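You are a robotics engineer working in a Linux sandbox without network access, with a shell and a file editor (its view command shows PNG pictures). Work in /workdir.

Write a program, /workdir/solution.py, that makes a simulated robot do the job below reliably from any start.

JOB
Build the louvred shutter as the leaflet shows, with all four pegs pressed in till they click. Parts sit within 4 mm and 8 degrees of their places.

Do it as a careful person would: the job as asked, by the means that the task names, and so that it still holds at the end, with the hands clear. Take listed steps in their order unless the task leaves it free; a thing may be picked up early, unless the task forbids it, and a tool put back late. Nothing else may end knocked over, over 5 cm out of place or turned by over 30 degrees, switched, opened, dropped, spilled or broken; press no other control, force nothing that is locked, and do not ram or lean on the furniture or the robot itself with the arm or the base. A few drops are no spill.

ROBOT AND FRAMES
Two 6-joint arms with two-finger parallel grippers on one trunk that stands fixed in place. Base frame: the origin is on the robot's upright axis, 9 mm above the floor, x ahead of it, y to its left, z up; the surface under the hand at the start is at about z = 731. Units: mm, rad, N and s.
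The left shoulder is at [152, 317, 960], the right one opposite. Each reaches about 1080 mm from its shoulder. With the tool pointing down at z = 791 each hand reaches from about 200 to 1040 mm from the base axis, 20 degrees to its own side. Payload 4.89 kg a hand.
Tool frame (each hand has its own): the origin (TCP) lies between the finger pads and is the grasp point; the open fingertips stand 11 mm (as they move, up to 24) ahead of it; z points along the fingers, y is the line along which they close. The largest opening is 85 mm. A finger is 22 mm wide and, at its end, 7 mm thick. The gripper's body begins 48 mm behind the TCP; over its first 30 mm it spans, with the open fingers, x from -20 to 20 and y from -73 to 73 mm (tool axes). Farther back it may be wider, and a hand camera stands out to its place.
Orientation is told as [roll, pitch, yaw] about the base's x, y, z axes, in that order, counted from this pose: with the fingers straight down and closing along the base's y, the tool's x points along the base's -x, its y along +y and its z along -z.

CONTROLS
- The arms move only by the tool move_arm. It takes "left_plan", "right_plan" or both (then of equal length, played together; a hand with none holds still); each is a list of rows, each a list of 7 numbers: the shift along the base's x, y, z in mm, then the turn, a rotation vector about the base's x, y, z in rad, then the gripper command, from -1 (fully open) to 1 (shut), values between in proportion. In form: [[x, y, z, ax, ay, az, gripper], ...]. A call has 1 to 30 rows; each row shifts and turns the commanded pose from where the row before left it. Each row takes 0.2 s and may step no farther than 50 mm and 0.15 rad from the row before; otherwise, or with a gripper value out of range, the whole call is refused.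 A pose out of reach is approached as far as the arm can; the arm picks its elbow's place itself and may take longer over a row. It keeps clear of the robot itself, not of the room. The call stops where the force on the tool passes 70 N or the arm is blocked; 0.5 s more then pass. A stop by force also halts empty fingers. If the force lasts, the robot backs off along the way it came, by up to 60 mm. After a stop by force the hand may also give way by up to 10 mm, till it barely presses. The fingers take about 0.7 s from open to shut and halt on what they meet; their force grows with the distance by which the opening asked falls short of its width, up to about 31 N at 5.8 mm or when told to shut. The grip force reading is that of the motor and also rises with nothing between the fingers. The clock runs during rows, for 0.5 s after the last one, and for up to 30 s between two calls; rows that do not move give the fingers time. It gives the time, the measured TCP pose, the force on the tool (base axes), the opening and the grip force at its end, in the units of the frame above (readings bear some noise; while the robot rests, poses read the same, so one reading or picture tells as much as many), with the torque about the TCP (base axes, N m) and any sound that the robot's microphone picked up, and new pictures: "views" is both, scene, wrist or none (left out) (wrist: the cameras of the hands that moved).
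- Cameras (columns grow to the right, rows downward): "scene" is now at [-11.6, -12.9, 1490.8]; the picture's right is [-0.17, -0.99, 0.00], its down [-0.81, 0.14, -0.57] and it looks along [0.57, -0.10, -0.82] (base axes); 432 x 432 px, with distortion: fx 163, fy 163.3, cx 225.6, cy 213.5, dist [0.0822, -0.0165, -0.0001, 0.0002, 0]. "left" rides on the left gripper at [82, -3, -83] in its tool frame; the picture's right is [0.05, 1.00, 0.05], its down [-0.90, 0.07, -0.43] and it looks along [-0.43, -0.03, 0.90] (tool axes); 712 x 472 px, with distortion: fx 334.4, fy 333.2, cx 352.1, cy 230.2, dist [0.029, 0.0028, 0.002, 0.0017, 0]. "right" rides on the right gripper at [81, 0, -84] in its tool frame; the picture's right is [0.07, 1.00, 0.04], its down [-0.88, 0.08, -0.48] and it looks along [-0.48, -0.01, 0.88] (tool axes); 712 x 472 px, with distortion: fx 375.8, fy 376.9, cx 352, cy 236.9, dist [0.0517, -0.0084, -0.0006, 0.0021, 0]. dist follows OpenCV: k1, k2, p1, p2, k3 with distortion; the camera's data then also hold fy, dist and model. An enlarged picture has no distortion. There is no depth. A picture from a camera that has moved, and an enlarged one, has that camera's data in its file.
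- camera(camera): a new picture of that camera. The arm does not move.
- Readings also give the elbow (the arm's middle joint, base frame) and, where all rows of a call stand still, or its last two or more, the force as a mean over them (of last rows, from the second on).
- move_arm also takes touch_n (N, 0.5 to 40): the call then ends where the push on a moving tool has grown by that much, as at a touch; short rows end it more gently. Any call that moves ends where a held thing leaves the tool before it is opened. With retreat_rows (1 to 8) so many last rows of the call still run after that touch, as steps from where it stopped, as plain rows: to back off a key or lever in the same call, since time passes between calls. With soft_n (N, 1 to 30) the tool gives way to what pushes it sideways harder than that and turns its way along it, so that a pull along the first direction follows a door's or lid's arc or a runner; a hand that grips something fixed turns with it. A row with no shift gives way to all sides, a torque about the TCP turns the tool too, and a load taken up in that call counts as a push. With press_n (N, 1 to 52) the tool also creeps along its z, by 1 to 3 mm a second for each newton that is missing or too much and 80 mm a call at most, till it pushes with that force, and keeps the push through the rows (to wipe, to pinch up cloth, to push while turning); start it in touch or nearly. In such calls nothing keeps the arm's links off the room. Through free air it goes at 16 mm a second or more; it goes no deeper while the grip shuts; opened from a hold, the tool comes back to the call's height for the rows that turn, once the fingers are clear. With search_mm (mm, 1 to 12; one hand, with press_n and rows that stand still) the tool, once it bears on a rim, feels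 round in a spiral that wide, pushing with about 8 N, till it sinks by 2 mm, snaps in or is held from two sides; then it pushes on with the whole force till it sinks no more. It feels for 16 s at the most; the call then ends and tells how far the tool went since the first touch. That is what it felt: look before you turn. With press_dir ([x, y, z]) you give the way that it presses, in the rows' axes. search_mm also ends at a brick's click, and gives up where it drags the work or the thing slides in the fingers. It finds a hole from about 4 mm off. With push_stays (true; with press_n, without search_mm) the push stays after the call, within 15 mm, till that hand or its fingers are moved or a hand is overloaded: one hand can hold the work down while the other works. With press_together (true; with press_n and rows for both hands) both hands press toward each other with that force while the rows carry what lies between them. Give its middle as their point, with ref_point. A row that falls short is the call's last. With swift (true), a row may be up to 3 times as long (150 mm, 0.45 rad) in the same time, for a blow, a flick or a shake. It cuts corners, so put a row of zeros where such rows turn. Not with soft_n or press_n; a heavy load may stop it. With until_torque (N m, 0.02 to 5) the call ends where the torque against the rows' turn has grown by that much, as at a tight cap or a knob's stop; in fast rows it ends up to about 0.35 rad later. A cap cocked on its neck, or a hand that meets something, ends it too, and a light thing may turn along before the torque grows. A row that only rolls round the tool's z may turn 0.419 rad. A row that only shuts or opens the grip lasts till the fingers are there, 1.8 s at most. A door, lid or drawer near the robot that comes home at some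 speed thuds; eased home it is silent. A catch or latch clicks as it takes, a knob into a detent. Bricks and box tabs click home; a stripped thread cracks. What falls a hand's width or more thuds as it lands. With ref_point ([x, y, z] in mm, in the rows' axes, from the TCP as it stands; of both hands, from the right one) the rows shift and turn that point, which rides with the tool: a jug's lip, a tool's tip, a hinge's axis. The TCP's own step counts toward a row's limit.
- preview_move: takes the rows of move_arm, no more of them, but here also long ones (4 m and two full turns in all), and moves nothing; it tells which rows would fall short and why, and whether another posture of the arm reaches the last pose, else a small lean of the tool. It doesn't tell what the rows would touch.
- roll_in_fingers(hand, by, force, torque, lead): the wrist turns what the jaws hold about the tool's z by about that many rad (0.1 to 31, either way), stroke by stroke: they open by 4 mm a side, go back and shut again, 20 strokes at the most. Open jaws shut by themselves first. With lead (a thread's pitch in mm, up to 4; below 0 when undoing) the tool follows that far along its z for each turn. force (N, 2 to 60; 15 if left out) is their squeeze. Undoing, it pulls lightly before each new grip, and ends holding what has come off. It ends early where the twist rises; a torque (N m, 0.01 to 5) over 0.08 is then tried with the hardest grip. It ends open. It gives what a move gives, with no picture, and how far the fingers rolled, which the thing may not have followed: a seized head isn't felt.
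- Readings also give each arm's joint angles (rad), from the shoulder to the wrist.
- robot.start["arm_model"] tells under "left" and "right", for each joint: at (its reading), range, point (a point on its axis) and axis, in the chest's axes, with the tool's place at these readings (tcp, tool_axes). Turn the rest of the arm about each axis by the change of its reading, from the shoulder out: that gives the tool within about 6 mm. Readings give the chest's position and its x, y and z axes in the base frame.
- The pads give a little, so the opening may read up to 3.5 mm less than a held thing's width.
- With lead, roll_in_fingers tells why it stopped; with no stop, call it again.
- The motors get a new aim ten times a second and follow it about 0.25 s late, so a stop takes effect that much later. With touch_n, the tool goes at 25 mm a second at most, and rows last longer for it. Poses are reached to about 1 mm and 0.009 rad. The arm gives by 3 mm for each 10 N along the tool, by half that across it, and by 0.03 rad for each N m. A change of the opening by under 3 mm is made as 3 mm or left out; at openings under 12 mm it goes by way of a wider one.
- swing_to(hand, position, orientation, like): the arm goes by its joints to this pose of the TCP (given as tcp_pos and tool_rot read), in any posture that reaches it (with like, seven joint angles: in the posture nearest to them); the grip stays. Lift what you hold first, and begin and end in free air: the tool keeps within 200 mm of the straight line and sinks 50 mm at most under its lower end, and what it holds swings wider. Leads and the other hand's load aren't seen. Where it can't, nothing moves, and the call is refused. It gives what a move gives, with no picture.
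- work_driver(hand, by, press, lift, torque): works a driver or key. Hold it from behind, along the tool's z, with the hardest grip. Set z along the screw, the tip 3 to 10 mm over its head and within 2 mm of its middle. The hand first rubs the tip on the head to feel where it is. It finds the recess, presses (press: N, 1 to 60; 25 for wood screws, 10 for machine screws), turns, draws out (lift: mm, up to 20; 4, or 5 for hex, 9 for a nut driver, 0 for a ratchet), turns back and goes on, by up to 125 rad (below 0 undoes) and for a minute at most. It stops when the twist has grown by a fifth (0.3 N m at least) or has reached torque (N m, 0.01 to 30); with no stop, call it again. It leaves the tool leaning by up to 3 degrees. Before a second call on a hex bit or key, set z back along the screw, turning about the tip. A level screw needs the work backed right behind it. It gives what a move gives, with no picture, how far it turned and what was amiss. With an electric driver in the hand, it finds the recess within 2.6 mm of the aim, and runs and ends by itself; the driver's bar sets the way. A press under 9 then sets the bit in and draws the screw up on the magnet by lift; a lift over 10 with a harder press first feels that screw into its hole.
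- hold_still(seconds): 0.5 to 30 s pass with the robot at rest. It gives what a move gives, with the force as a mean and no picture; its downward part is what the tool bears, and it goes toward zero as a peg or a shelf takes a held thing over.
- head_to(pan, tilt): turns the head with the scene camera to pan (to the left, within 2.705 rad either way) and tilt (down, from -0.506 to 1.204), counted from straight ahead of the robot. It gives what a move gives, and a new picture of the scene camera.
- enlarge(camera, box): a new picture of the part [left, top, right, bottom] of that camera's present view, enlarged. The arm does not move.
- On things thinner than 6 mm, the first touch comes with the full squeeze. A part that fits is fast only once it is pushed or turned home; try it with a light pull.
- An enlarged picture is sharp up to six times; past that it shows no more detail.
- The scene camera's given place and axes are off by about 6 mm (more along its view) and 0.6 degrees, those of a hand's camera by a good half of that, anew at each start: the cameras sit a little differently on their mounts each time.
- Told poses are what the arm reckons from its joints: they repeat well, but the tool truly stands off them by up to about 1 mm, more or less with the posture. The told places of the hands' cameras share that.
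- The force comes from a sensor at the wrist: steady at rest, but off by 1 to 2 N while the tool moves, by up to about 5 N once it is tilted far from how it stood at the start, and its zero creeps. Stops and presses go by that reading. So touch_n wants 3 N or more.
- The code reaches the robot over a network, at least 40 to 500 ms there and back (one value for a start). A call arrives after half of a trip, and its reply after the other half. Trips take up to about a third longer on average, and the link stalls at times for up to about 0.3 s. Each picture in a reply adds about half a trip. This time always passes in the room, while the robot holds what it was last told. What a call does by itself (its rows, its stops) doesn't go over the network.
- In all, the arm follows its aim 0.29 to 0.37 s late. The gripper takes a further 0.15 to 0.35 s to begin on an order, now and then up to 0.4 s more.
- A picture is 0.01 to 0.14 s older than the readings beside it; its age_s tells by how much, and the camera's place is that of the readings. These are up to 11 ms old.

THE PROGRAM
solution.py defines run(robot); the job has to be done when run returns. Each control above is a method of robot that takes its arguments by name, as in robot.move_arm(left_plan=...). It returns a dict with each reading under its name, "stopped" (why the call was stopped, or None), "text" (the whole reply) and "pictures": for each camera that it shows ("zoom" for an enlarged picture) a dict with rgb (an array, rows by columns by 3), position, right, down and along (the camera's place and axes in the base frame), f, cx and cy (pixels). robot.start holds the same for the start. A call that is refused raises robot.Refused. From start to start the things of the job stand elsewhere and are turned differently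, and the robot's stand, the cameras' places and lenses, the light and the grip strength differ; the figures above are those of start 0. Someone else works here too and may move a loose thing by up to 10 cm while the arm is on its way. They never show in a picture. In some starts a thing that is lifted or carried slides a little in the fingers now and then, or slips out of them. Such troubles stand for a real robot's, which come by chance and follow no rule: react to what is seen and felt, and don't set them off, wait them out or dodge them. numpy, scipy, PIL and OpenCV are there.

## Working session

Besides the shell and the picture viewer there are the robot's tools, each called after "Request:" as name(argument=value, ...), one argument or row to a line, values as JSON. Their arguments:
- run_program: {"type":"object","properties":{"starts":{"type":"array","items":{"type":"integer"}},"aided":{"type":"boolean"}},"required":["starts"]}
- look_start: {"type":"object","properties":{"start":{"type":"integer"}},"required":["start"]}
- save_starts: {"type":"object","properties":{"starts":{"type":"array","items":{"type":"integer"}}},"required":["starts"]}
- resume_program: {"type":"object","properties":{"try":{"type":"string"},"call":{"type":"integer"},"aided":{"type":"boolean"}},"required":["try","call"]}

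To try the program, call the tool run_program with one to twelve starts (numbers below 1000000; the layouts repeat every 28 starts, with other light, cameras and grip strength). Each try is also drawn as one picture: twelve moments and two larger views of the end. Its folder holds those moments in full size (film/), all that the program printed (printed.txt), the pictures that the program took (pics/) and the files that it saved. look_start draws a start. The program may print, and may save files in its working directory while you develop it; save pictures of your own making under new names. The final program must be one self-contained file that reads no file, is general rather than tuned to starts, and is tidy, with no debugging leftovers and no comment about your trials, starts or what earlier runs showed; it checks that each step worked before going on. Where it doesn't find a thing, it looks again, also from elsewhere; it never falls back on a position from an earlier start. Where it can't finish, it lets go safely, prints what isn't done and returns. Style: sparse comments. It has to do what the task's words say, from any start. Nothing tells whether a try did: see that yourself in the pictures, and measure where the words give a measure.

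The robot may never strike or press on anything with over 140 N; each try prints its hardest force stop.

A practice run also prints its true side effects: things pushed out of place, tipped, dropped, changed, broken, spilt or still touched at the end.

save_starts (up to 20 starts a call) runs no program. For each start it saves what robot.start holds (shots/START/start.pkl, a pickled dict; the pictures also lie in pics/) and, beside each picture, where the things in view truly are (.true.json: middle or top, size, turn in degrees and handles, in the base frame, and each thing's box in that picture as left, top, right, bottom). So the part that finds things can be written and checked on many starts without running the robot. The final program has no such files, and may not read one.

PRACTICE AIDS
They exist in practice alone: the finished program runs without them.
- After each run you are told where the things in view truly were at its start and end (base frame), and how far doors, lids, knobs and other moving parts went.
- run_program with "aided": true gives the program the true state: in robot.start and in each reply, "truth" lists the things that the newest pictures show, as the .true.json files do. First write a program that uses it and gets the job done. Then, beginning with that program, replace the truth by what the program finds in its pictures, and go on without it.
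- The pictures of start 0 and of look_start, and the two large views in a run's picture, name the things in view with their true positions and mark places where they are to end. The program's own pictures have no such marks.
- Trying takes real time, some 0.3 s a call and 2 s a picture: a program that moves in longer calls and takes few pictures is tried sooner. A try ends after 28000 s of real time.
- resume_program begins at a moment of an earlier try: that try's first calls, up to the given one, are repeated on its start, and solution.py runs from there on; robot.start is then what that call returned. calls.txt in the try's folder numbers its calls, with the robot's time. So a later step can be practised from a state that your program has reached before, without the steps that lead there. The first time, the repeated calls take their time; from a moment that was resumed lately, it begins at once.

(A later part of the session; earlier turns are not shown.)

```bash
cd /workdir && cat src/80_job.py
```

```text
# ---------------------------------------------------------------------- job

class Job(Scout):
    def effort(self, hand, poses, ways, opening, boxes):
        """The cost of working at each pose and leaving it by its way; infinite where that can't be done."""
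        stages = np.array([shift(share * ways) @ poses for share in (0, 0.15, 0.4, 1)])
        reach = hand.linkage.spare_reach(stages).min(0)
        gap = np.where(reach > 0, 60.0, 0.0)
        for stage in stages:
            free = gap > 0
            if free.any():
                gap[free] = np.minimum(gap[free], hand.gap(stage[free], opening, boxes))
        return np.where(gap > 0, 4 * (1 + poses[..., 2, 2]) + 1 / (abs(gap) + 1) + 15 / (abs(reach) + 8), np.inf)

    def taking(self, hand, kind, part):
        """The cost of picking a part up, by flip and grasp. It is higher where the fingers have little play."""
        poses = part.pose @ kind.flips[:, None] @ kind.grasps
        costs = np.full(poses.shape[:2], np.inf)
        for width in set(kind.widths):
            some = np.tile(kind.widths == width, (len(poses), 1))
            for play, surcharge in ((4, 8), (8, 2), (14, 0)):
                efforts = self.effort(hand, poses[some], upward(poses[some]), width + play, self.obstacles(part))
                costs[some] = np.minimum(costs[some], efforts + surcharge)
                some[some] = np.isfinite(efforts)
        return costs + kind.costs

    def homing(self, hand, kind, seat, grasps):
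        """For each grasp: the least cost of bringing the part to a seat, and where to let go, in the seat's axes."""
        goals = (shift(np.outer(kind.shorts, Z))[:, None] @ kind.flips).reshape(-1, 4, 4)
        seat = self.frame.pose @ seat
        costs = self.effort(hand, seat @ goals[:, None] @ grasps, kind.way_out(seat, goals[:, None]), kind.width + 7, self.obstacles())
        costs = self.varied(costs + 1.5 * goals[:, 2, 3:] / kind.shorts.max())
        return costs.min(0), goals[costs.argmin(0)]

    def reaches(self, hand, kind, seat):
        return np.isfinite(self.homing(hand, kind, seat, kind.grasps[kind.widths == kind.width][::3])[0]).any()

    def prospects(self, hand, kind, seat):
        """For each grasp: the cost of going on to a seat, by way of the other hand if need be."""
        marks, fitting = place(inv(kind.grasps), kind.marks), kind.widths == kind.width
        blind = ~(hand.camera.frames(marks, kind.width) & (marks[..., 0] > -30)).any(1)
        crowding = length(place(kind.grasps, -60 * Z)[:, :2]) < 45
        costs = HANDOVER * (1 if self.reaches(self.other(hand), kind, seat) else 2) + 4.0 * crowding + 7 * fitting
        costs[fitting] = np.minimum(self.homing(hand, kind, seat, kind.grasps[fitting])[0], costs[fitting])
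        return costs + 3 * blind

    def in_the_way(self, part):
        return self.over_frame(at(part.pose)) or part.pose[2, 3] > self.table + 40

    def plan_pick(self, kind, seats):
        """Shares the parts among the open seats, and gives hand, part and grasp for the first."""
        parts = self.of_kind(kind.shape)
        if not parts:
            raise Setback(f"no {kind.name} was found")
        taking = self.varied(np.array([[self.taking(hand, kind, part) for part in parts] for hand in self.hands]))
        onward = np.array([[self.prospects(hand, kind, seat) for seat in seats[:len(parts)]] for hand in self.hands])
        table = np.minimum((onward[:, :, None] + taking.min(2)[:, None]).min((0, 3)), 100)
        table[0] = np.where(table[0] < 100, table[0] - [200 * self.in_the_way(part) for part in parts], 1000)
        p = linear_sum_assignment(table)[1][0]
        costs = taking[:, p] + onward[:, :1]
        h, flip, grasp = np.unravel_index(costs.argmin(), costs.shape)
        if np.isinf(costs.min()):
            rack = self.fixtures.get(RACK)
            if kind is SLATS and rack and rack.boxes()[0].distance(at(parts[p].pose)) < 25:
                self.draw_nearer(rack)
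            raise Setback(f"no {kind.name} can be gripped")
        parts[p].pose = parts[p].pose @ kind.flips[flip]
        return self.hands[h], parts[p], grasp

    def close_views(self, camera, shape, pose):
        return [camera.zoom(at(pose), 45) if shape is PEG else camera.look()]

    def roomy_opening(self, hand, poses, width, plays, boxes):
        """The widest opening that leaves about as much room outside the fingers as between them."""
        roomy = (play for play in plays if hand.gap(poses, min(width + play + min(play, 6), WIDEST), boxes).min() > 0)
        return min(width + next(roomy, plays[-1]), WIDEST)

    def grip(self, hand, target, width, way, boxes):
        hand.asked = self.roomy_opening(hand, shift(np.outer((0, 0.1, 0.3, 0.6), way)) @ target, width, (18, 12, 8, 6, 4), boxes)
        hand.way_out = way
        for aside in np.outer((0, 0.3, -0.3), min(hand.asked - width, 8) * Y):
            hand.line(shift(0.55 * way) @ target @ shift(aside), 10, 3)
            if hand.feel(target @ shift(aside), 5) < 3.5:
                break
        else:
            raise Setback("the fingers met something")
        if hand.touched:
            hand.line(shift(1.5 * unit(way)) @ hand.pose)
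        hand.jaws(0)
        if not -3.5 < hand.opening - width < 2:
            hand.jaws(max(width, hand.opening) + 6)
            raise Setback("the grip missed")

    def pick(self, kind, seats):
        hand, part, g = self.plan_pick(kind, seats)
        grasp, width, boxes = kind.grasps[g], kind.widths[g], self.obstacles(part)
        way = upward(part.pose @ grasp)
        stand_off = shift(way) @ part.pose @ grasp
        opening = self.roomy_opening(hand, stand_off[None], width, (WIDEST, 30, 10), boxes)
        beside = shift(10 * Z) @ stand_off @ shift(np.outer((-40, 40), Y))
        costs = self.effort(hand, beside, 0 * Z, opening, boxes)
        views = []
        for pose in [beside[costs.argmin()]] * int(np.isfinite(costs.min())) + [stand_off]:
            self.go(hand, pose, opening)
            views += self.close_views(hand.camera, kind.shape, part.pose)
        guesses = [part.pose, *(part.pose @ shift(k * end) for end in kind.shape.ends for k in (9, 18, 27))]
        part.pose, support = best_fit(views, kind.shape, guesses, sliding(kind.shape, part.pose[2, :3], 3), 5, self.boxes(part), 0.6)
        if support < 0.4:
            raise Setback(f"the {kind.name} is not where it was")
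        self.grip(hand, part.pose @ grasp, width, way, boxes)
        hand.take(part, width)
        self.loose.remove(part)
        hand.back_out()
        return hand

    def haul(self, part, move):
        """Slides the frame or the rack over the table by one of its rails."""
        for hand in self.laden():
            self.park(hand)
        free = [hand for hand in self.hands if not hand.load]
        if part is self.frame:
            self.view_frame(hands=free)
        elif not self.find_board([self.peer(self.above(at(part.pose), 50), 300, hands=free).look()], RACK, at(part.pose)):
            raise Setback("the rack is not where it was")
        grasps, costs, (width, *_) = HANDLES[part.shape]
        poses = (part.pose @ HALF_TURNS[::3, None] @ grasps).reshape(-1, 4, 4)
        boxes = [box for box in self.obstacles() if 2 * box.half[:2].min() != width]
        costs = np.tile(costs, 2) + [sum(self.effort(hand, shift(k * move) @ poses, 60 * Z, width + 12, boxes * (1 - k)) for k in (0, 1))
                                     for hand in free]
        if np.isinf(costs.min()):
            raise Setback("no rail can be gripped")
        h, k = np.unravel_index(costs.argmin(), costs.shape)
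        hand = free[h]
        self.go(hand, shift(60 * Z) @ poses[k], width + 18)
        self.grip(hand, poses[k], width, 60 * Z, boxes)
        start = at(hand.pose)
        hand.feel(shift(move) @ hand.pose, 20)
        move = (at(hand.pose) - start) * (1, 1, 0)
        part.pose, self.hauled[part] = shift(move) @ part.pose, self.hauled.get(part, 0) + move
        hand.jaws(width + 12)
        hand.back_out()

    def draw_nearer(self, part):
        toward = min((hand.linkage.shoulder - at(part.pose) for hand in self.hands), key=length) * (1, 1, 0)
        moves = turn(Z, (0, 0.3, -0.3, 0.6, -0.6))[:, :3, :3] @ unit(toward) * 40
        rims = place(shift(moves) @ part.pose, part.shape.hull)
        free = clearance(rims, np.zeros(rims.shape[1]), self.boxes(part, *self.loose, *self.built)) > 3
        if free.any() and length(self.hauled.get(part, 0 * X)) < 100:
            self.haul(part, moves[free.argmax()])

    def measure_hold(self, hand, views):
        """Finds how the part sits in the fingers, from the views of this hand and the other."""
        shape, closing, others = hand.load, hand.hold[1, :3], self.boxes()
        pose, support = best_fit(views, shape, hand.pose @ SLIDES @ hand.hold, sliding(shape, closing, 8, 1.5), 7, others)
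        if support < 0.3:
            raise Setback("the part does not show in the fingers")
        hand.hold = inv(hand.pose) @ fit(views[:1], shape, pose, sliding(shape, closing, 0.6, 0.3), 3, others)[0]

    def check_hold(self, hand, doubted=False):
        """Looks at the held part, and has the other hand look too if it seems to have slid."""
        shape, thought = hand.load, hand.pose @ hand.hold
        views = self.close_views(hand.camera, shape, thought)
        pose, support = fit(views, shape, thought, sliding(shape, hand.hold[1, :3], 1.5), 4, self.boxes())
        if not doubted and support > 0.5 and length(place(pose, shape.hull) - place(thought, shape.hull)).max() < 3:
            hand.hold = inv(hand.pose) @ pose
            return views
        witness, closing = self.other(hand), hand.pose[:3, 1]
        sight = closing * np.sign(closing[:2] @ (at(thought) - witness.linkage.shoulder)[:2]) - 0.7 * Z
        try:
            second = self.close_views(self.peer(at(thought), 300, sight, hands=[witness]), shape, thought)
        except OutOfSight:
            second = [self.scene.zoom(at(thought), 150)]
        self.measure_hold(hand, views + second)
        self.park(witness)
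        return views

    def plan_handover(self, giver, kind, seat):
        """Gives the part's pose, and flip and grasp for the other hand."""
        taker, backs = self.other(giver), shift(np.outer((0, -15, -35, -60), Z))
        grasps = (kind.flips[:, None] @ kind.grasps).reshape(-1, 4, 4)
        widths = np.tile(kind.widths, len(kind.flips))
        costs = np.tile(kind.costs + self.prospects(taker, kind, seat), len(kind.flips))
        body = [box.moved(inv(giver.hold) @ back) for box in (*hand_boxes(giver.width), *hand_boxes(giver.width + 8), CAMERA_BODY) for back in backs[::2]]
        for width in set(widths):
            points, radii = hand_spheres(width + 12)
            room = clearance(place(grasps[widths == width] @ backs[:, None], points), radii, body).min(0)
            costs[widths == width] += np.where(room > 3, 15 / np.maximum(room, 1), np.inf)
        costs[(widths == giver.width) & (widths != kind.width)] = np.inf
        best = np.argsort(costs)[:80]
        angles = grid(np.arange(-0.9, 0.7, 0.3), giver.linkage.side * np.arange(-1.0, -0.3, 0.2), np.arange(-2.8, 2.9, 0.35))
        spots = [np.array((x, y, self.table + z)) for x in (650, 780) for y in (-250, 0, 250) for z in (130, 200)]
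        poses = np.concatenate([self.attitudes(giver, spot, angles) @ giver.hold for spot in spots])
        poses[:, :3, 3] = np.repeat(spots, len(angles), 0)
        poses = poses[giver.linkage.spare_reach(poses @ inv(giver.hold) @ backs[::3, None]).min(0) > 5]
        gives, takes = poses @ inv(giver.hold), poses[:, None] @ grasps[best]
        total = costs[best] + (4 * (1 + gives[:, 2, 2]) ** 2 + poses[:, 2, 3] / 70)[:, None] + 4 * (1 + takes[..., 2, 2]) ** 2
        total += 2 * taker.linkage.side * takes[..., 1, 2] + self.over_frame(at(poses))[:, None]
        total[taker.linkage.spare_reach(takes @ backs[::3, None, None]).min(0) < 5] = np.inf
        order = np.argsort(self.varied(total), None)[:np.isfinite(total).sum()]
        for i, j in zip(*np.unravel_index(np.r_[order[:400], order[400::len(order) // 400 + 1]], total.shape)):
            if giver.gap(gives[i] @ backs, giver.width, self.obstacles(), True).min() > 15 \
                    and taker.gap(takes[i, j] @ backs, widths[best[j]] + 18, self.obstacles() + giver.arm_boxes(gives[i])).min() > 15:
                return poses[i], *divmod(best[j], len(kind.grasps))
        raise Setback(f"the {kind.name} can't be handed over")

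    def hand_over(self, giver, kind, seat):
        taker = self.other(giver)
        pose, flip, g = self.plan_handover(giver, kind, seat)
        self.go(giver, pose @ inv(giver.hold))
        giver.hold = giver.hold @ kind.flips[flip]
        target = giver.pose @ giver.hold @ kind.grasps[g]
        way = -60 * target[:3, 2]
        taker.asked = kind.widths[g] + 18
        self.travel(taker, shift(way) @ target)
        self.measure_hold(giver, [view for hand in (giver, taker) for view in self.close_views(hand.camera, kind.shape, pose)])
        self.grip(taker, giver.pose @ giver.hold @ kind.grasps[g], kind.widths[g], way, giver.blinds())
        taker.take(Part(kind.shape, giver.pose @ giver.hold), kind.widths[g])
        taker.way_out, giver.way_out = None, -60 * giver.pose[:3, 2]
        giver.release(10)
        giver.back_out()
        return taker

    def lay_down(self, hand, seats):
        """Lays a peg that is held by its ends on a bare board, and picks again."""
        for board in self.fixtures.keys() & (RACK, TRAY):
            spot = self.above(at(self.fixtures[board].pose), 18.5)
            lying = shift(spot) @ headings(0, 20, 100, heading(hand.linkage.shoulder - spot)) @ turn(Y, np.pi / 2)
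            poses = (lying[:, None] @ PEGS.flips @ inv(hand.hold)).reshape(-1, 4, 4)
            costs = self.effort(hand, poses, 60 * Z, hand.width + 10, self.obstacles())
            if np.isfinite(costs.min()) and all(length(at(part.pose) - spot) > 55 for part in self.loose):
                self.go(hand, shift(40 * Z) @ poses[costs.argmin()])
                hand.way_out = 60 * Z
                hand.feel(poses[costs.argmin()])
                self.loose.append(Part(PEG, hand.pose @ hand.hold))
                hand.release(10)
                hand.back_out()
                return self.pick(PEGS, seats)
        raise Setback("there is no room to lay the peg down")

    def ease_in(self, hand, seat, goal, end, brink, bite, aside):
        """Leads a part that barely fits between two stops in by one end, sets that to its stop and lowers the other."""
        flip = shift(-at(goal)) @ goal @ inv(hand.hold)

        def leaning(lead, along, short):
            return seat @ shift(along * lead + aside + short * Z) @ turn(np.cross(Z, lead), bite / length(end)) @ flip

        def merit(lead):
            return min(hand.linkage.spare_reach(leaning(lead, -3, brink)), 5) + lead @ flip[:3, 0]

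        lead = max((unit(end), -unit(end)), key=merit)
        hand.line(leaning(lead, -3, brink + bite + 5), 10)
        level = seat @ shift(0.5 * lead + aside + max(brink - bite - 1, goal[2, 3]) * Z) @ flip
        return hand.feel(leaning(lead, -3, brink), 5) < 4 and hand.feel(leaning(lead, 1.2, brink), 6) < 3 and hand.feel(level, 8) < 4

    def lower(self, hand, seat, goal, force):
        """Gives the distance from its seat at which the held part stopped."""
        return hand.feel(seat @ goal @ inv(hand.hold), force) + goal[2, 3]

    def insert_slat(self, hand, frame, seat, goal):
        seat = frame @ seat @ shift(-0.7 * X)  # a seated slat leans on one wall of its slot
        if not self.ease_in(hand, seat, goal, 88 * Y, 44.5, 6, 0 * X) or self.lower(hand, seat, goal, 10) > 34:
            return False
        self.check_hold(hand)
        return place(inv(seat) @ hand.pose @ hand.hold, (-88 * Y, 88 * Y))[:, 2].max() < 38

    def insert_strip(self, hand, frame, seat, goal):
        inward = -np.sign(seat[1, 3]) * Y
        return self.ease_in(hand, frame @ seat, goal, 135 * X, 4.5, 4.5, 2 * inward) and self.lower(hand, frame @ seat, goal, 10) < 7

    def insert_peg(self, hand, frame, seat, goal):
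        """Sets the peg's tip into the strip's hole, and draws that over the frame's hole if it isn't there."""
        strip = min((part for part in self.built if part.shape is STRIP), key=lambda part: length(at(part.pose) - at(seat)))
        hole, views = seat[0, 3] * X, self.close_views(hand.camera, PEG, hand.pose @ hand.hold)
        seen, support = fit(views, STRIP, frame @ strip.pose, sliding(STRIP, Z, 1), 2.5, self.boxes(strip) + hand.carried())
        frame = shift(place(seen, hole) - place(frame @ strip.pose, hole)) @ frame if support > 0.3 else frame
        upper = frame @ shift(place(strip.pose, hole) + Z + self.dither())
        off = (at(seat) - place(strip.pose, hole)) * (1, 1, 0)
        hand.line(upper @ shift(PEGS.hover * Z - at(goal)) @ goal @ inv(hand.hold), 10)
        if length(off) > 1.5 or self.setbacks > 1:
            if self.lower(hand, upper, shift(17 * Z - at(goal)) @ goal, 5) > 21:
                return False
            upper = upper @ shift(off - 0.8 * unit(off) + self.dither())
            self.lower(hand, upper, shift(17 * Z - at(goal)) @ goal, 5)
        return self.lower(hand, upper, goal, 5) < 18

    def regrip(self, hand, kind, seats):
        if kind is PEGS and hand.width != kind.width and (hand.width == PEG_LENGTH or not self.reaches(self.other(hand), kind, seats[0])):
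            return self.lay_down(hand, seats)
        return self.hand_over(hand, kind, seats[0])

    def bring(self, kind, seats):
        again = bool(self.laden())
        hand = self.laden()[0] if again else self.pick(kind, seats)
        for passes in range(4):
            if hand.width == kind.width:
                self.check_hold(hand, again and not passes)
                (cost,), (goal,) = self.homing(hand, kind, seats[0], inv(hand.hold)[None])
                if np.isfinite(cost):
                    break
            if passes == 3:
                if min(length(at(self.frame.pose @ seats[0]) - other.linkage.shoulder) for other in self.hands) > 750:
                    self.draw_nearer(self.frame)
                raise Setback(f"the {kind.name}'s place is out of reach")
            hand = self.regrip(hand, kind, seats)
        beside = -0.5 * at(seats[0]) * Y * (kind is STRIPS)  # a strip right above its rail would hide it
        self.go(hand, self.frame.pose @ seats[0] @ shift(beside + kind.hover * Z - at(goal)) @ goal @ inv(hand.hold) @ shift(-20 * Z))
        views = self.check_hold(hand)
        frame = self.check_frame([hand.camera.look()] if kind is PEGS else views) @ shift(self.dither())
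        hand.way_out = kind.way_out(frame @ seats[0], goal)
        if not {SLATS: self.insert_slat, STRIPS: self.insert_strip, PEGS: self.insert_peg}[kind](hand, frame, seats[0], goal):
            raise Setback(f"the {kind.name} did not go in")
        hand.release(7)
        hand.back_out()

    def sitting(self, kind, seat):
        """The pose, in the frame's axes, of the part that a look shows in a seat, or None. One that lies askew there counts as loose."""
        if kind is SLATS:
            views, frame = self.view_frame(0.8 * seat[0, 3], 255, 0.25 * X - Z)
            shape, offsets, spread = SLAT, grid((0,), (0,), (0,)), (0.5, FIXED, 4, 0.05, 0.01, 0.005)
        elif kind is STRIPS:
            views, frame = self.view_frame()
            shape, offsets, spread = LAID_STRIP, grid((0, -6, 6), (0, -6, 6), (0,)), (2, 2, 1, 0.01, 0.01, 0.02)
        else:
            frame = self.view_frame()[1]
            views = self.close_views(self.peer(place(frame @ seat, 15 * Z), 220, (0.6, 0, -1)), PEG, frame @ seat)
            shape, offsets, spread = PEG, grid((0,), (0,), range(0, 19, 3)), (1.5, 1.5, 4, 0.05, 0.05, FIXED)
        pose, support = best_fit(views, shape, frame @ seat @ shift(offsets), spread, 4, self.boxes(), 0.85)
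        if support < 0.55:
            return None
        off = place(inv(frame) @ pose, kind.marks) - place(seat, kind.marks)
        if length(off[:, :2]).max() < 6 if kind is PEGS else length(off).max() < 3.5:
            return inv(frame) @ pose
        if fit(views, kind.shape, pose, spread, 2, self.boxes())[1] > 0.5:
            self.loose.append(Part(kind.shape, pose))
        return None

    def press(self, peg):
        """Pushes a peg that stands in its hole home with the shut fingertips."""
        home = self.frame.pose @ shift(np.r_[place(peg, 15 * Z)[:2], PEGS.seats[0, 2, 3]])
        poses = (home @ PEGS.flips[:, None] @ PRESSES).reshape(-1, 4, 4)
        costs = self.varied(np.array([self.effort(hand, poses, 40 * Z, 0, self.obstacles())
                                      + 0.1 * abs(hand.linkage.posture(poses)[:, 5]) + length(at(hand.pose) - at(home)) / 5000
                                      for hand in self.hands]))
        if np.isinf(costs.min()):
            raise Setback("the peg's head is out of reach")
        h, k = np.unravel_index(costs.argmin(), costs.shape)
        hand = self.hands[h]
        self.go(hand, shift(35 * Z) @ poses[k], 0)
        hand.way_out = 40 * Z
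        hand.feel(shift(-3 * Z) @ poses[k])
        if not hand.touched:
            raise Setback("the fingers missed the peg")
        clicked = "snap" in str(hand.play(hand.pose[None], 14, press_n=52, press_dir=[0, 0, -1]).get("heard"))
        hand.line(shift(20 * Z) @ hand.pose, 5)
        if not clicked and (not self.setbacks or hand.feel(shift(-3 * Z) @ poses[k]) > 6):
            raise Setback("the peg did not click")
        hand.back_out()

    def regroup(self):
        for hand in self.hands:
            if not hand.load and hand.asked == 0 and hand.opening > 1:
                hand.jaws(hand.opening + 8)
            hand.back_out()
        try:
            self.view_frame()
        except Setback:
            pose, support = self.spot_frame(self.overview())
            if support > 0.35:
                self.frame.pose = flat_pose(self.above(at(pose), 0), heading(pose[:3, 0] * (pose[:3, 0] @ self.frame.pose[:3, 0])))
            self.view_frame()

    def recheck_slats(self):
        """Makes sure that no slat has left its slot."""
        (view,), frame = self.view_frame()
        for slat in list(self.built):
            points = place(frame @ slat.pose, np.outer(range(-60, 61, 5), Y))
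            points = points[view.sees(points)]
            if len(points) > 10 and teal(view.sample(view.project(points))).mean() < 0.2:
                self.built.remove(slat)

    def recheck_strips(self):
        """Makes sure that the strips which no peg holds yet still lie in their places."""
        for seat in STRIPS.seats:
            there = [part for part in self.built if abs(part.pose[1, 3] - seat[1, 3]) < 10]
            if len(there) == 1:
                self.built.remove(there[0])
                pose = self.sitting(STRIPS, seat)
                self.built += [] if pose is None else [Part(STRIP, pose)]

    def next_seats(self):
        kind = next(kind for kind in KINDS if self.open_seats(kind))
        return kind, self.open_seats(kind)

    def take_stock(self):
        """Looks at how things stand after a setback. Gives the pose of a part that already is in the next seat, or None."""
        self.regroup()
        if self.laden():
            return None
        kind, (seat, *_) = self.next_seats()
        self.forget(kind.shape)
        pose = self.sitting(kind, seat)
        if kind is PEGS and pose is None and self.setbacks > 1:
            self.recheck_strips()
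        if kind is PEGS and pose is not None and self.setbacks % 4 == 0 and pose[2, 3] > seat[2, 3] + 8:
            self.loose.append(Part(PEG, self.frame.pose @ pose))
            return None
        return pose

    def fill(self):
        """Gets a part into the next open seat."""
        if len(self.built) == len(SLATS.seats) and not self.setbacks:
            self.recheck_slats()
        pose = self.take_stock() if self.setbacks else None
        kind, seats = self.next_seats()
        if pose is None:
            if len(seats) == len(kind.seats) and not self.setbacks:
                self.forget(kind.shape)
            if not self.laden() and self.missing(kind.shape) > 0:
                self.find(kind.shape)
            self.bring(kind, seats)
            pose = self.sitting(kind, seats[0])
        if pose is None:
            raise Setback(f"the {kind.name} does not sit in its place")
        if kind is PEGS:
            self.press(pose)
        self.built.append(Part(kind.shape, pose if kind is STRIPS else seats[0]))

    def persist(self, step, *args):
        for self.setbacks in range(10):
            try:
                return step(*args)
            except (Setback, self.robot.Refused) as setback:
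                reason = str(setback)
        raise GiveUp(reason)

    def withdraw(self):
        """Sets down whatever is still held and takes the hands away."""
        for hand in self.hands:
            hand.back_out()
            if hand.load:
                top = hand.pose
                hand.feel(shift((self.table - hand.pose[2, 3]) * Z) @ top)
                hand.way_out = at(top) - at(hand.pose)
                hand.release(10)
                hand.back_out()
        for hand in self.hands:
            self.park(hand)

    def put_back(self):
        for part, moved in self.hauled.items():
            if length(moved) > 10:
                self.regroup()
                self.haul(part, -moved)


def run(robot):
    job = Job(robot)
    try:
        job.persist(job.survey)
        for _ in range(20):
            if any(map(job.open_seats, KINDS)):
                job.persist(job.fill)
        job.persist(job.put_back)
    except GiveUp as reason:
        print(f"Stopped: {reason}.")
    for kind in KINDS:
        if job.open_seats(kind):
            print(f"Not done: {len(job.open_seats(kind))} of the {len(kind.seats)} {kind.name}s.")
    try:
        job.persist(job.withdraw)
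    except GiveUp as reason:
        print(f"The hands are not clear: {reason}.")
```

```bash
cd /workdir && cat src/55_grasps.py src/60_robot.py src/70_bench.py
```

```text
# ------------------------------------------------------------------- grasps

def pinches(face, width, tilts, offsets, depths, sides=(1,), rolls=(0,), cost=0):
    """Tool poses, costs and widths for gripping, across its x, a face that looks along its z."""
    tilt, offset, depth, side, roll = grid(np.radians(tilts), offsets, depths, sides, np.radians(rolls)).T
    advance = (depth - 11 * abs(np.sin(tilt))) / np.cos(tilt) - fingertip(width)
    attitudes = turn(Y, roll) @ turn(X, tilt) @ turn(Z, side * np.pi / 2) @ DOWN
    costs = cost + (offset / 45) ** 2 + 2.5 * (1 - depth / depths[0]) + 50 * abs(roll)
    return face @ shift(np.outer(offset, Y)) @ attitudes @ shift(np.outer(advance, Z)), costs, np.full(len(costs), width)


def upward(poses):
    """The steepest way that runs along the pads."""
    closing = poses[..., :3, 1]
    return 60 * unit(Z - closing[..., 2:] * closing)


class Kind:
    """How a kind of part is gripped and brought home.

    It goes in with a grip as wide as the first grasps; the others only serve to hand it over. Shorts are the
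    distances from its seat at which it may be let go, and marks are points by which its place in the hand shows.
    """

    def __init__(self, name, shape, seats, flips, grasps, shorts, hover, marks):
        self.name, self.shape, self.seats, self.flips = name, shape, seats, flips
        self.grasps, self.costs, self.widths = map(np.concatenate, zip(*grasps))
        self.width = self.widths[0]
        self.shorts, self.hover, self.marks = np.array(shorts), hover, marks

    def way_out(self, seat, goals):
        return np.maximum(self.hover - goals[..., 2, 3:], 30) * seat[:3, 2]


PEG_LENGTH = 38
HALF_TURNS = turn(np.array((0 * Z, X, Y, Z)), np.pi)
SLATS = Kind("slat", SLAT, SLAT_SEATS, HALF_TURNS,
             [pinches(shift(20 * Z), 6, range(-70, 71, 10), (-70, -45, -20, 0, 20, 45, 70), (22, 12)),
              pinches(axes_pose(3 * X, Z, X), 40, (-40, -20, 0, 20, 40), (-70, -45, -20, 20, 45, 70), (8, 5, 3.5))],
             shorts=(1.5, 10, 18, 26, 31), hover=55, marks=((0, -88, 20), (0, 88, 20)))
STRIPS = Kind("strip", STRIP, STRIP_SEATS, HALF_TURNS,
              [pinches(axes_pose(6 * Z, Y, Z), 40, range(-40, 41, 10), range(-60, 61, 15), (7, 4.5)),
               pinches(axes_pose(6 * Z, Y, Z), 40, (-20, 0, 20), (-50, -25, 0, 25, 50), (8, 6.5), rolls=(-14, -8, 8, 14)),
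               pinches(axes_pose(20 * Y, Z, Y), 12, (-40, -20, 0, 20, 40), (-70, -45, -20, 20, 45, 70), (22, 13))],
              shorts=(1, 2, 3), hover=14, marks=((-100, 0, 6), (100, 0, 6)))
PEGS = Kind("peg", PEG, shift(HOLES + 7 * Z), headings(0, 15),
            [pinches(axes_pose(21 * Z, Y, Z), 16, range(-50, 51, 10), (0,), (14, 12)),
             pinches(axes_pose((8, 0, 11.5), -Y, X), 16, range(25, 70, 5), (0,), (14.5, 12.5), (-1, 1)),
             pinches(axes_pose((8, 0, 15.5), -Y, X), 16, range(25, 70, 10), (0,), (14.5, 12.5), (-1, 1), cost=4),
             pinches(axes_pose(13 * Z, -Y, X), 16, range(25, 70, 10), (0,), (4.5, 3), (-1, 1), rolls=(7.5, 15)),
             pinches(axes_pose(-12 * Z, -Y, X), 8, range(-48, 25, 18), (0,), (4.5, 3), (-1, 1), rolls=(7.5, 15)),
             pinches(axes_pose((4, 0, -12), -Y, X), 8, range(-48, 25, 8), (0,), (10.5, 8.5), (-1, 1)),
             pinches(axes_pose(8 * X, Z, X), PEG_LENGTH, (0,), (-6, -3, 0, 3, 6), (14.5, 12, 10), cost=12)],
            shorts=(6, 12, 15), hover=31, marks=((0, 0, -19), (0, 0, 19)))
KINDS = SLATS, STRIPS, PEGS
PRESS_TILTS = np.radians(np.arange(-50, 51, 10))
PRESSES = shift(19 * Z) @ turn(Y, PRESS_TILTS) @ DOWN @ shift(np.outer(10.5 * np.sign(PRESS_TILTS), X) - fingertip(0) * Z)
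SLIDES = np.array([shift((x, 0, 15 + z)) @ turn(Y, a) @ shift(-15 * Z) for x, z, a in grid((-8, 0, 8), (0, 7), (-0.3, -0.15, 0, 0.15, 0.3))])
HANDOVER = 25
HANDLES = {FRAME: pinches(shift((148, 0, 46)), 24, (-30, 0, 30), (-40, 0, 40), (14,), (-1, 1)),
           RACK: pinches(axes_pose((0, 68, 24), Y, Z), 12, (-30, 0, 30), range(-108, 109, 36), (11,), (-1, 1))}


# ------------------------------------------------------------------- robot

class Camera:
    def __init__(self, robot, name, hands, hand=None):
        self.robot, self.name, self.hands, self.hand = robot, name, hands, hand
        self.lens = View(robot.start["pictures"][name])
        self.bracket = inv(hand.pose) @ self.lens.told if hand else None
        self.mount = np.zeros(6)

    def told(self):
        return self.hand.pose @ self.bracket if self.hand else self.lens.told

    def view(self, reply, key):
        view = View(reply["pictures"][key])
        view.pose = nudged(view.told, self.mount)
        view.blinds = [box for hand in self.hands for box in hand.blinds()]
        return view

    def look(self):
        return self.view(self.robot.camera(camera=self.name), self.name)

    def enlarge(self, middle, share):
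        half = self.lens.size / 2 * np.clip(share, 1 / 6, 1)
        middle = np.clip(middle, half, self.lens.size - half)
        box = np.r_[middle - half, middle + half].tolist()
        return self.view(self.robot.enlarge(camera=self.name, box=box), "zoom")

    def zoom(self, points, margin):
        """A picture that shows the points with a margin in mm."""
        pose = nudged(self.told(), self.mount)
        around = np.reshape(points, (-1, 1, 3)) + margin * np.r_[pose[:3, :2].T, -pose[:3, :2].T]
        pixels = np.clip(self.lens.project(around.reshape(-1, 3), pose), 0, self.lens.size)
        share = (np.ptp(pixels, axis=0) / self.lens.size).max()
        return self.look() if share > 0.9 else self.enlarge((pixels.min(0) + pixels.max(0)) / 2, share)

    def frames(self, points, opening):
        """Whether points, given in the tool's axes, show in this hand camera."""
        pose = nudged(self.bracket, self.mount)
        return self.lens.inside(self.lens.project(points, pose), 25) & ~hidden(points, at(pose), hand_boxes(opening), 1)


class Hand:
    def __init__(self, robot, name, side, hands):
        self.robot, self.name = robot, name
        self.linkage = Linkage(side, (60, 420 * side, 960))
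        self.read(robot.start)
        self.camera = Camera(robot, name, hands, self)
        self.asked = WIDEST
        self.touched = False
        self.load = self.hold = self.width = self.lost_at = self.way_out = None

    def read(self, reply):
        self.pose = shift(reply[self.name + "_tcp_pos"])
        self.pose[:3, :3] = Rotation.from_euler("xyz", reply[self.name + "_tool_rot"]).as_matrix() @ DOWN[:3, :3]
        self.opening = reply[self.name + "_opening"]
        self.force = np.array(reply[self.name + "_contact_force"], float)

    def arm_boxes(self, pose):
        return [Box(shift(centre), np.full(3, 0.8 * radius)) for centre, radius in zip(*self.linkage.spheres(pose))]

    def blinds(self):
        return [box.moved(self.pose) for box in hand_boxes(self.opening)] + self.arm_boxes(self.pose)

    def carried(self):
        return Part(self.load, self.pose @ self.hold).boxes() if self.load else []

    def bulk(self):
        return self.blinds() + self.carried() + [CAMERA_BODY.moved(self.pose)]

    def gap(self, poses, opening, boxes, laden=False):
        """The room that hand and arm would have at each pose, less a margin."""
        points, radii = hand_spheres(opening)
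        if laden and self.load:
            load = place(self.hold, self.load.hull)
            points, radii = np.r_[points, load], np.r_[radii, np.zeros(len(load))]
        joints, girths = self.linkage.spheres(poses)
        return np.minimum(clearance(place(poses, points), 1.1 * radii + 0.4, boxes), clearance(joints, girths + 12, boxes))

    def play(self, poses, rest=0, **options):
        """Moves through the poses, one row each, and gives the last reply."""
        poses = np.concatenate([self.pose[None], poses])
        poses = np.concatenate([poses, np.repeat(poses[-1:], rest, 0)])
        rows = np.c_[(*step_between(poses[:-1], poses[1:]), np.full(len(poses) - 1, 1 - 2 * self.asked / WIDEST))].round(6)
        for first in range(0, len(rows), 30):
            reply = self.robot.move_arm(**{self.name + "_plan": rows[first:first + 30].tolist()}, **options)
            self.read(reply)
            if self.load and (self.opening < self.width - 4.5 or "left the tool" in (reply["stopped"] or "")):
                self.load, self.lost_at = None, at(self.pose)
                raise Setback("a part slipped from the fingers")
            if reply["stopped"]:
                break
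        return reply

    def line(self, target, pace=30, rest=0, **options):
        move, rotation = step_between(self.pose, target)
        move, rotation = move.round(), rotation * (length(rotation) > 0.006)  # the arm takes no finer steps
        count = int(max(length(move), 250 * length(rotation)) / pace) + 1
        share = np.arange(1, count + 1)[:, None] / count
        return self.play(stepped(self.pose, share * move, share * rotation), rest, **options)

    def feel(self, target, force=4):
        """Moves gently till something is touched, and gives the distance that was left."""
        self.touched = bool(self.line(target, 4, touch_n=force)["stopped"])
        return length(at(target) - at(self.pose))

    def jaws(self, opening):
        self.asked = min(opening, WIDEST)
        self.play(self.pose[None], 1)

    def take(self, part, width):
        self.load, self.hold, self.width, self.lost_at = part.shape, inv(self.pose) @ part.pose, width, None
        self.hold[1, 3] = 0

    def release(self, extra):
        self.load = None
        self.jaws(self.width + extra)

    def back_out(self):
        way, self.way_out = self.way_out, None
        if way is not None:
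            self.line(shift(way) @ self.pose, 12)


# ------------------------------------------------------------ getting about

USUAL_TABLE = 740


class Bench:
    """The robot, what it knows of the table, and how it gets about there."""

    def __init__(self, robot):
        self.robot = robot
        self.hands = []
        self.hands += [Hand(robot, "left", 1, self.hands), Hand(robot, "right", -1, self.hands)]
        self.scene = Camera(robot, "scene", self.hands)
        self.bearing = robot.start["head pan, tilt"][0]
        self.table = USUAL_TABLE
        self.frame = None
        self.fixtures, self.loose, self.doubted = {}, [], []
        self.built = []  # posed in the frame's axes
        self.hauled = {}
        self.setbacks = 0
        self.rng = np.random.default_rng(0)

    def parts(self, *but):
        standing = [part for part in (self.frame, *self.fixtures.values(), *self.loose) if part and part not in but]
        return standing + [Part(part.shape, self.frame.pose @ part.pose) for part in self.built if part not in but]

    def boxes(self, *but):
        return [box for part in self.parts(*but) for box in part.boxes()]

    def obstacles(self, *but):
        return self.boxes(*but) + [Box.between((300, -2000, 0), (2000, 2000, self.table))]

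    def other(self, hand):
        return self.hands[hand is self.hands[0]]

    def laden(self):
        return [hand for hand in self.hands if hand.load]

    def varied(self, costs):
        """Costs with some chance mixed in after setbacks, so that a bad choice isn't repeated."""
        return costs * (1 + 0.25 * max(self.setbacks - 1, 0) * self.rng.random(np.shape(costs)))

    def dither(self):
        return np.clip(self.setbacks - 1, 0, 4) * self.rng.uniform(-0.4, 0.4, 3) * (1, 1, 0)

    def way_to(self, hand, target):
        """The room to spare on the lowest free way to a pose, and the poses along it."""
        linkage = hand.linkage
        boxes = self.obstacles() + self.other(hand).bulk()
        ends = linkage.posture(np.array([hand.pose, target]))
        routes = []
        for height, farthest in ((0, 2000), (130, 2000), (200, 2000), (200, 620), (300, 620), (240, 500), (380, 500)):
            lifted = np.maximum(ends, np.r_[-9, 0, self.table + height, -9, -9, -9])
            drawn_in = np.minimum(lifted, np.r_[9, farthest, 2000, 9, 9, 9])
            poses = linkage.route([ends[0], lifted[0], *drawn_in, lifted[1], ends[1]])
            from_ends = np.minimum(length(at(poses) - at(hand.pose)), length(at(poses) - at(target)))
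            gaps = hand.gap(poses, max(hand.opening, hand.asked), boxes, True)
            excess = (gaps - np.minimum(0.2 * from_ends, 25)).min()
            if linkage.spare_reach(poses[1:], max(STEEPEST, *linkage.raised(ends)) + 0.05, 0.1).min() > -8:
                routes.append((excess, poses))
                if excess > min(gaps[0] - 2, gaps[-1] - 2, 5):
                    break
        return max(routes, key=lambda r: r[0], default=(-np.inf, None))

    def travel(self, hand, target, rest=1):
        excess, poses = self.way_to(hand, target)
        if excess < -12:
            raise Setback("no free way for the arm")
        reply = hand.play(paced(poses, 30 if hand.load else 45), rest)
        if reply["stopped"] or length(at(hand.pose) - at(target)) > 6:
            raise Setback(reply["stopped"] or "the arm fell short")

    def park(self, hand):
        side = hand.linkage.side
        home = hand.linkage.pose(np.array((0.5 * self.bearing + side * 0.75, 500, self.table + 210, 0, 0, 0)))
        if length(at(home) - at(hand.pose)) > 40:
            self.travel(hand, home, 0)

    def go(self, hand, target, opening=WIDEST):
        if not self.other(hand).load:
            self.park(self.other(hand))
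        hand.asked = 0 if hand.load else opening
        self.travel(hand, target)

    def attitudes(self, hand, point, angles):
        """Tool orientations near a point, for rows of pitch, lean and roll."""
        pan = hand.linkage.posture(shift(point) @ DOWN)[0]
        return turn(Z, pan) @ turn(Y, angles[:, 0]) @ turn(X, angles[:, 1]) @ turn(Z, angles[:, 2]) @ DOWN

    def viewpoint(self, hand, target, distance, sight, roll):
        """The cost and pose of a look at a point along about the given line of sight."""
        linkage, bracket = hand.linkage, hand.camera.bracket
        staying = self.other(hand).bulk() if self.other(hand).load else []
        angles = grid(np.arange(-0.9, 0.7, 0.15), np.arange(-0.9, 1.0, 0.15), np.arange(-2.8, 2.9, 0.4))
        poses, ray = self.attitudes(hand, target, angles), bracket[:3, :3] @ unit((0, -0.15, 1))
        poses[:, :3, 3] = target - place(poses, at(bracket) + distance * ray)
        costs = length(poses[:, :3, :3] @ ray - unit(sight)) + 0.05 * length(angles[:, :2])
        costs += 0.05 * abs(angles[:, 2] - linkage.posture(hand.pose)[5]) if roll is None else 0.4 * abs(angles[:, 2] - roll)
        screens = [box for box in self.boxes() + staying if box.distance(target) > 0]
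        costs = self.varied(costs + 0.2) + 0.5 * hidden(at(poses @ bracket), target, screens)
        costs[linkage.spare_reach(poses) < 3] = np.inf
        for best in np.array_split(np.argsort(costs), 8):
            free = hand.gap(poses[best], hand.opening if hand.load else WIDEST, self.obstacles() + staying, True) > 25
            for k in best[free][:24:6]:
                if np.isinf(costs[k]) or not staying or self.way_to(hand, poses[k])[0] > -5:
                    return costs[k], poses[k]
        return np.inf, hand.pose

    def peer(self, target, distance, sight=-Z, roll=None, hands=None):
        """Brings the better placed hand's camera to bear on a point, and gives that camera."""
        options = [(*self.viewpoint(hand, target, distance, sight, roll), hand) for hand in hands or self.laden() or self.hands]
        cost, pose, hand = min(options, key=lambda o: o[0] + length(at(o[1]) - at(o[2].pose)) / 3000)
        if np.isinf(cost):
            raise OutOfSight("no view of the place")
        self.go(hand, pose)
        return hand.camera

    def overview(self):
        """Enlarged scene pictures of the table's width."""
        for hand in self.hands:
            if not hand.load:
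                self.park(hand)
        lens = self.scene.lens
        return [self.scene.enlarge(lens.centre + lens.focal * (x, 0), 0.5 * lens.focal[0] / lens.size[0])
                for x in (-0.63, -0.21, 0.21, 0.63)]
```

```bash
cd /workdir && cat src/75_scout.py
```

```text
# ----------------------------------------------------------- finding things

class Scout(Bench):
    def above(self, point, height):
        return np.r_[point[:2], self.table + height]

    def middle(self, height):
        return self.above((830, 830 * np.sin(self.bearing)), height)

    def over_frame(self, points):
        return (abs(place(inv(self.frame.pose), points)[..., :2]) < (160, 120)).all(-1)

    def of_kind(self, shape):
        return [part for part in self.loose if part.shape is shape]

    def open_seats(self, kind):
        taken = [at(part.pose) for part in self.built if part.shape is kind.shape]
        return [seat for seat in kind.seats if all(length(at(seat) - spot) > 10 for spot in taken)]

    def missing(self, shape):
        return {SLAT: 8, STRIP: 2, PEG: 4}[shape] - sum(part.shape is shape for part in self.parts())

    def note(self, shape, found, least):
        """Keeps the best of some (pose, support) pairs as loose parts."""
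        best = distinct(shape, [(support, pose) for pose, support in found if support > least])
        self.loose += [Part(shape, pose) for _, pose in best[:max(self.missing(shape), 0)]]

    def spot_frame(self, views):
        hits = sweep(views, FRAME, headings(self.table, 4, 180), self.middle(45), (260, 600), 7, 1200, 60)
        guesses = [pose @ turn(Z, a) for _, pose in hits[:2] for a in (0, np.pi)]
        return best_fit(views, FRAME, guesses, (15, 15, 10, 0.01, 0.01, 0.05), 12)

    def find_frame(self):
        """Turns the head till the frame shows, and gives the pictures that show it."""
        for swing, tilt in ((0, 0.76), (0.4, 0.7), (-0.4, 0.7), (0, 0.95), (0, 0.55)):
            self.bearing = self.robot.start["head pan, tilt"][0] + swing
            self.scene.lens = View(self.robot.head_to(pan=self.bearing, tilt=tilt)["pictures"]["scene"])
            views = self.overview()
            pose, support = self.spot_frame(views)
            if support > 0.45:
                self.frame = Part(FRAME, pose)
                return views
        raise Setback("the frame was not found")

    def find_leaflet(self):
        behind = at(self.frame.pose) + (230, 0, 130)
        views = [self.scene.zoom(behind, 450)]
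        hits = sweep(views, LEAFLET, headings(self.frame.pose[2, 3], 4, 100), behind, 250, 10, 100, 60)
        pose, support = best_fit(views, LEAFLET, [p for _, p in hits[:3]], (20, 20, 2, FIXED, 0.01, 0.06), 20, self.frame.boxes())
        if support > 0.2:
            self.fixtures[LEAFLET] = Part(LEAFLET, pose)

    def calibrate(self, hand):
        """Learns how the hand's camera truly sits, from views of the frame."""
        sightings, pose = [], flat_pose(at(self.frame.pose), heading(self.frame.pose[:3, 0]))
        for sight, roll in (((0, -0.3, -1), 1.6), ((0.2, 0, -1), 0), ((0.6, 0.3, -1), 0.3), ((0, 0.3, -1), -1.6), ((0.5, 0, -1), -2.7)):
            views = [self.peer(place(pose, RAIL_TOP * Z), 300, sight, roll, [hand]).look()]
            guesses = [p for rise in (-16, 0, 16)
                       for _, p in sweep(views, FRAME, headings(pose[2, 3] + rise, 1.5, 6, heading(pose[:3, 0])),
                                         place(pose, (44 + rise) * Z), 50, 4)[:1]]
            found, support = best_fit(views, FRAME, guesses, (10, 10, 15, 0.01, 0.01, 0.03), 10)
            if support > 0.5:
                sightings.append((views[0], found))
        if len(sightings) < 3:
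            raise Setback("the frame did not show in the hand's camera")
        pose, mount, support = adjust_mount(sightings, pose, (30, 30, 30, FIXED, FIXED, 0.05), (3, 3, 6, 0.008, 0.008, 0.008))
        if support < 0.2:
            raise Setback("the views of the frame disagree")
        self.frame.pose, self.table, hand.camera.mount = pose, pose[2, 3], mount

    def survey(self):
        self.find_frame()
        self.find_leaflet()
        for hand in self.hands:
            self.calibrate(hand)
        views = self.overview()
        seen, support = self.spot_frame(views)
        if support < 0.4 or length(at(seen) - at(self.frame.pose)) > 60:
            raise Setback("the cameras disagree about the frame")
        self.scene.mount = adjust_mount([(v, seen) for v in views], self.frame.pose, np.full(6, FIXED), (6, 6, 12, 0.012, 0.012, 0.012))[1]
        for view in views:
            view.pose = nudged(view.told, self.scene.mount)
        self.find_leaflet()
        self.spot_strips(views)

    def fit_frame(self, views, guesses, play, covered=()):
        others = self.boxes(self.frame, *self.built) + [box for hand in self.hands for box in hand.carried()] + list(covered)
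        return best_fit(views, dressed(self.built), guesses, (play, play, 1, 0.002, 0.002, play / 150), 2 * play, others)

    def view_frame(self, spot=0, distance=290, sight=-Z, hands=None):
        """Looks down on the frame, which may have been moved. Gives the views and the frame's pose in them."""
        thought = self.frame.pose
        views = [self.peer(place(thought, (spot, 0, 70)), distance, thought[:3, :3] @ sight, hands=hands).look()]
        covered = [STRIP.boxes[0].moved(thought @ seat) for seat in self.open_seats(STRIPS) if not self.open_seats(SLATS)]
        pose, support = self.fit_frame(views, [thought], 3, covered)
        if support < 0.8:
            hits = sweep(views, dressed(self.built), headings(self.table, 3, 150, heading(thought[:3, 0])), self.above(at(thought), 45), 130, 5)
            guesses = [hit @ shift(x * X) for _, hit in hits[:2] for x in (0, -30, 30, -60, 60)]
            moved = self.fit_frame(views, guesses, 3, covered)
            pose, support = moved if moved[1] > support + 0.06 else (pose, support)
        if support < 0.45:
            raise Setback("the frame is not where it was")
        self.frame.pose = flat_pose(self.above(at(pose), 0), heading(pose[:3, 0]))
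        return views, pose

    def check_frame(self, views):
        """The frame's pose as a laden hand's views have it. They show little of it, so they only refine what is known."""
        pose, support = self.fit_frame(views, [self.frame.pose], 1.5)
        if support > 0.52 and length(at(pose) - at(self.frame.pose)) < 3:
            return pose
        if not self.setbacks:
            raise Setback("the frame does not show where it was")
        return self.frame.pose

    def find_board(self, views, shape, near):
        others = self.boxes(self.fixtures.get(shape))
        hits = sweep(views, shape, headings(self.table, 3), self.above(near, 20), 130, 3, 260, 8, others)
        pose, support = best_fit(views, shape, [p for _, p in hits[:6]], (5, 5, 0.5, FIXED, FIXED, 0.03), 5, others)
        if support > 0.5:
            self.fixtures.setdefault(shape, Part(shape, pose)).pose = pose
        return support > 0.5

    def spot_strips(self, views):
        others = self.boxes(self.fixtures.get(TRAY))
        hits = distinct(STRIP, sweep(views, STRIP, headings(self.table + 24, 3, 180), self.middle(30), (300, 800), 4, 600, 25, others))
        self.note(STRIP, [fit(views, STRIP, pose, (6, 4, 3, 0.1, 0.01, 0.03), 6, others) for _, pose in hits[:6]], 0.5)
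        near = [self.fixtures[TRAY]] if TRAY in self.fixtures else self.of_kind(STRIP)
        if near:
            self.find_board(views, TRAY, np.mean([at(part.pose) for part in near], 0))

    def spot_slats(self, near):
        centre = self.above(near, 35)
        views, others = [self.peer(centre + 25 * Z, 305).look()], self.boxes(self.fixtures.get(RACK))
        hits = distinct(SLAT, sweep(views, SLAT, headings(self.table + 30, 3, 180), centre, 200, 3, 80, 15, others))
        guesses = [pose for _, pose in hits if not self.over_frame(at(pose))][:12]
        lengthwise, spread = shift(np.outer((0, -9, 9, -18, 18, -27, 27), Y)), (4, 6, 0.3, 0.003, 0.03, 0.04)
        self.note(SLAT, [best_fit(views, SLAT, pose @ lengthwise, spread, 5, others, 0.7) for pose in guesses], 0.52)
        self.find_board(views, RACK, centre)

    def stray(self, views, shape, near):
        """The pose of a slat or strip that lies near a place in any way, or None."""
        others = self.boxes()
        known = [box for part in self.parts() if part.shape.colour is shape.colour for box in part.boxes()]
        guesses = fill_silhouettes(views, shape, self.above(near, 0), known, others, self.rng)
        flat = turn(Y, np.pi / 2 * (shape is SLAT))
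        for height, view in itertools.product((6, 26, 48), views[::2]):
            hits = sweep([view], shape, headings(self.table + height, 3, 180) @ flat, self.above(near, height), 150, 4, 300, 25, others)
            guesses += [pose for _, pose in hits[:1]]
        found = sorted((fit(views, shape, pose, (5, 5, 5, 0.1, 0.1, 0.1), 9, others) for pose in guesses), key=lambda f: -f[1])
        for pose, support in found:
            hull = place(pose, shape.hull)
            if support > 0.4 and np.mean([view.sees(hull, others) for view in views]) > 0.25 \
                    and clearance(hull[None], np.zeros(len(hull)), self.obstacles())[0] > (-14 if shape is SLAT else -3):
                return pose
        return None

    def hunt(self, shape, near):
        sights = np.array(((0.6, 0, -1), (0, 0.5, -1), (0, 0, -1), (0, -0.5, -1), (-0.65, 0, -1))) @ self.frame.pose[:3, :3].T
        views = [self.peer(self.above(near, 60), 290, sight).look() for sight in sights]
        while self.missing(shape) > 0 and (pose := self.stray(views, shape, near)) is not None:
            self.loose.append(Part(shape, pose))

    def hunt_through(self, shape, places):
        tried = []
        for near in places:
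            if self.missing(shape) > 0 and all(length((near - other)[:2]) > 90 for other in tried):
                tried.append(near)
                with contextlib.suppress(OutOfSight):
                    self.hunt(shape, near)

    def losses(self):
        return [hand.lost_at for hand in self.hands if hand.lost_at is not None]

    def find_slats(self):
        views = self.overview()
        if RACK in self.fixtures:
            self.spot_slats(at(self.fixtures[RACK].pose))
        for near in patches(views, teal, self.middle(35), (330, 800), self.boxes())[:2]:
            if not self.of_kind(SLAT) and not self.over_frame(near):
                self.spot_slats(near)
        blots = patches(views, teal, self.middle(20), (330, 800), self.boxes())
        self.hunt_through(SLAT, [*self.losses(), *blots[:3], at(self.frame.pose)])

    def find_strips(self):
        views = self.overview()
        count = len(self.loose)
        self.spot_strips(views)
        self.loose, spotted = self.loose[:count], self.loose[count:]
        for strip in spotted:
            close = [self.peer(self.above(at(strip.pose), 55), 270, side * strip.pose[:3, 1] - Z).look() for side in (-0.35, 0.35)]
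            ray = unit(at(strip.pose) - at(views[0].pose))
            guesses = [shift(k * ray) @ strip.pose @ turn(X, roll) for k in (0, -12, 12, 24) for roll in (0, -0.4, 0.4)]
            self.note(STRIP, [best_fit(close, STRIP, guesses, (5, 5, 5, 0.2, 0.03, 0.03), 8, self.boxes())], 0.62)
        blots = patches(views, white, self.middle(20), (250, 700), self.boxes())
        self.hunt_through(STRIP, [*self.losses(), *(at(strip.pose) for strip in spotted), at(self.frame.pose), *blots[:3]])

    def confirm_peg(self, point):
        others = self.boxes()
        views = [self.peer(point, 230).zoom(point, 55)]
        pose, merit = peg_close_up(views[0], point, 25, others)
        if merit < 0.4:
            return
        ray = unit(at(pose) - at(views[0].pose))
        aside = unit(np.cross(pose[:3, 2], Z)) if pose[2, 2] < 0.7 else X
        views.append(self.peer(place(pose, 10 * Z), 230, ray + np.copysign(0.6, aside[0]) * aside).zoom(at(pose), 55))
        guesses = [shift(k * ray) @ pose for k in range(-36, 49, 6)]
        pose, support = best_fit(views, PEG, guesses, (6, 6, 6, 0.25, 0.25, FIXED), 4, others)
        if support > 0.48 and pose[2, 3] > self.table + 3 and all(box.distance(place(pose, 11 * Z)) > 3 for box in others):
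            self.loose.append(Part(PEG, shift(at(pose)) if pose[2, 2] > 0.985 else axes_pose(at(pose), Z, pose[:3, 2])))

    def peg_views(self, home):
        """Yields pictures in which to look for pegs, with the area of each, the likeliest first."""
        for near in *self.losses(), home:
            with contextlib.suppress(OutOfSight):
                yield [self.peer(self.above(near, 60), 290).look()], near, 250
        yield self.overview(), self.middle(0), (330, 800)
        spots = place(flat_pose(self.above(at(self.frame.pose), 60), self.bearing), grid((-190, 0, 190), range(-690, 700, 230), (0,)))
        for near in sorted(spots, key=lambda spot: length(spot - home)):
            with contextlib.suppress(OutOfSight):
                yield [self.peer(near, 220).look()], near, 160

    def find_pegs(self):
        home, hints, tried = at(self.fixtures.get(TRAY, self.frame).pose), [], []

        def follow(least, most):
            for merit, point, eye in sorted(hints, key=lambda h: -h[0]):
                known = [box for part in self.parts() if part.shape is PEG for box in part.boxes()]
                beyond = point + 50 * unit(point - eye)
                fresh = all(length((point - other)[:2]) > 12 for other in tried) and not hidden(beyond[None], eye, known, 2)[0]
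                if fresh and merit > least and most and self.missing(PEG) > 0:
                    most -= 1
                    tried.append(point)
                    with contextlib.suppress(OutOfSight):
                        self.confirm_peg(point)

        hints += [(1, at(part.pose), at(part.pose) + Z) for part in self.doubted if part.shape is PEG]
        for views, centre, half in self.peg_views(home):
            eye, others = at(views[0].pose), self.boxes()
            hints += [(merit, place(pose, 10 * max(pose[2, 2], 0) * Z), eye) for merit, pose in peg_hints(views, self.table, centre, half, others)]
            hints += [(0.8 * merit / (1 + (length(point - home) / 450) ** 4), point, eye)
                      for view in views for merit, point in specks(view, self.above(centre, 12), half, others)]
            follow(0.2, 6)
            if self.missing(PEG) <= 0:
                return
        follow(0.05, 25)

    def forget(self, shape):
        self.doubted = self.of_kind(shape) or self.doubted
        self.loose = [part for part in self.loose if part.shape is not shape]

    def find(self, shape):
        {SLAT: self.find_slats, STRIP: self.find_strips, PEG: self.find_pegs}[shape]()
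```

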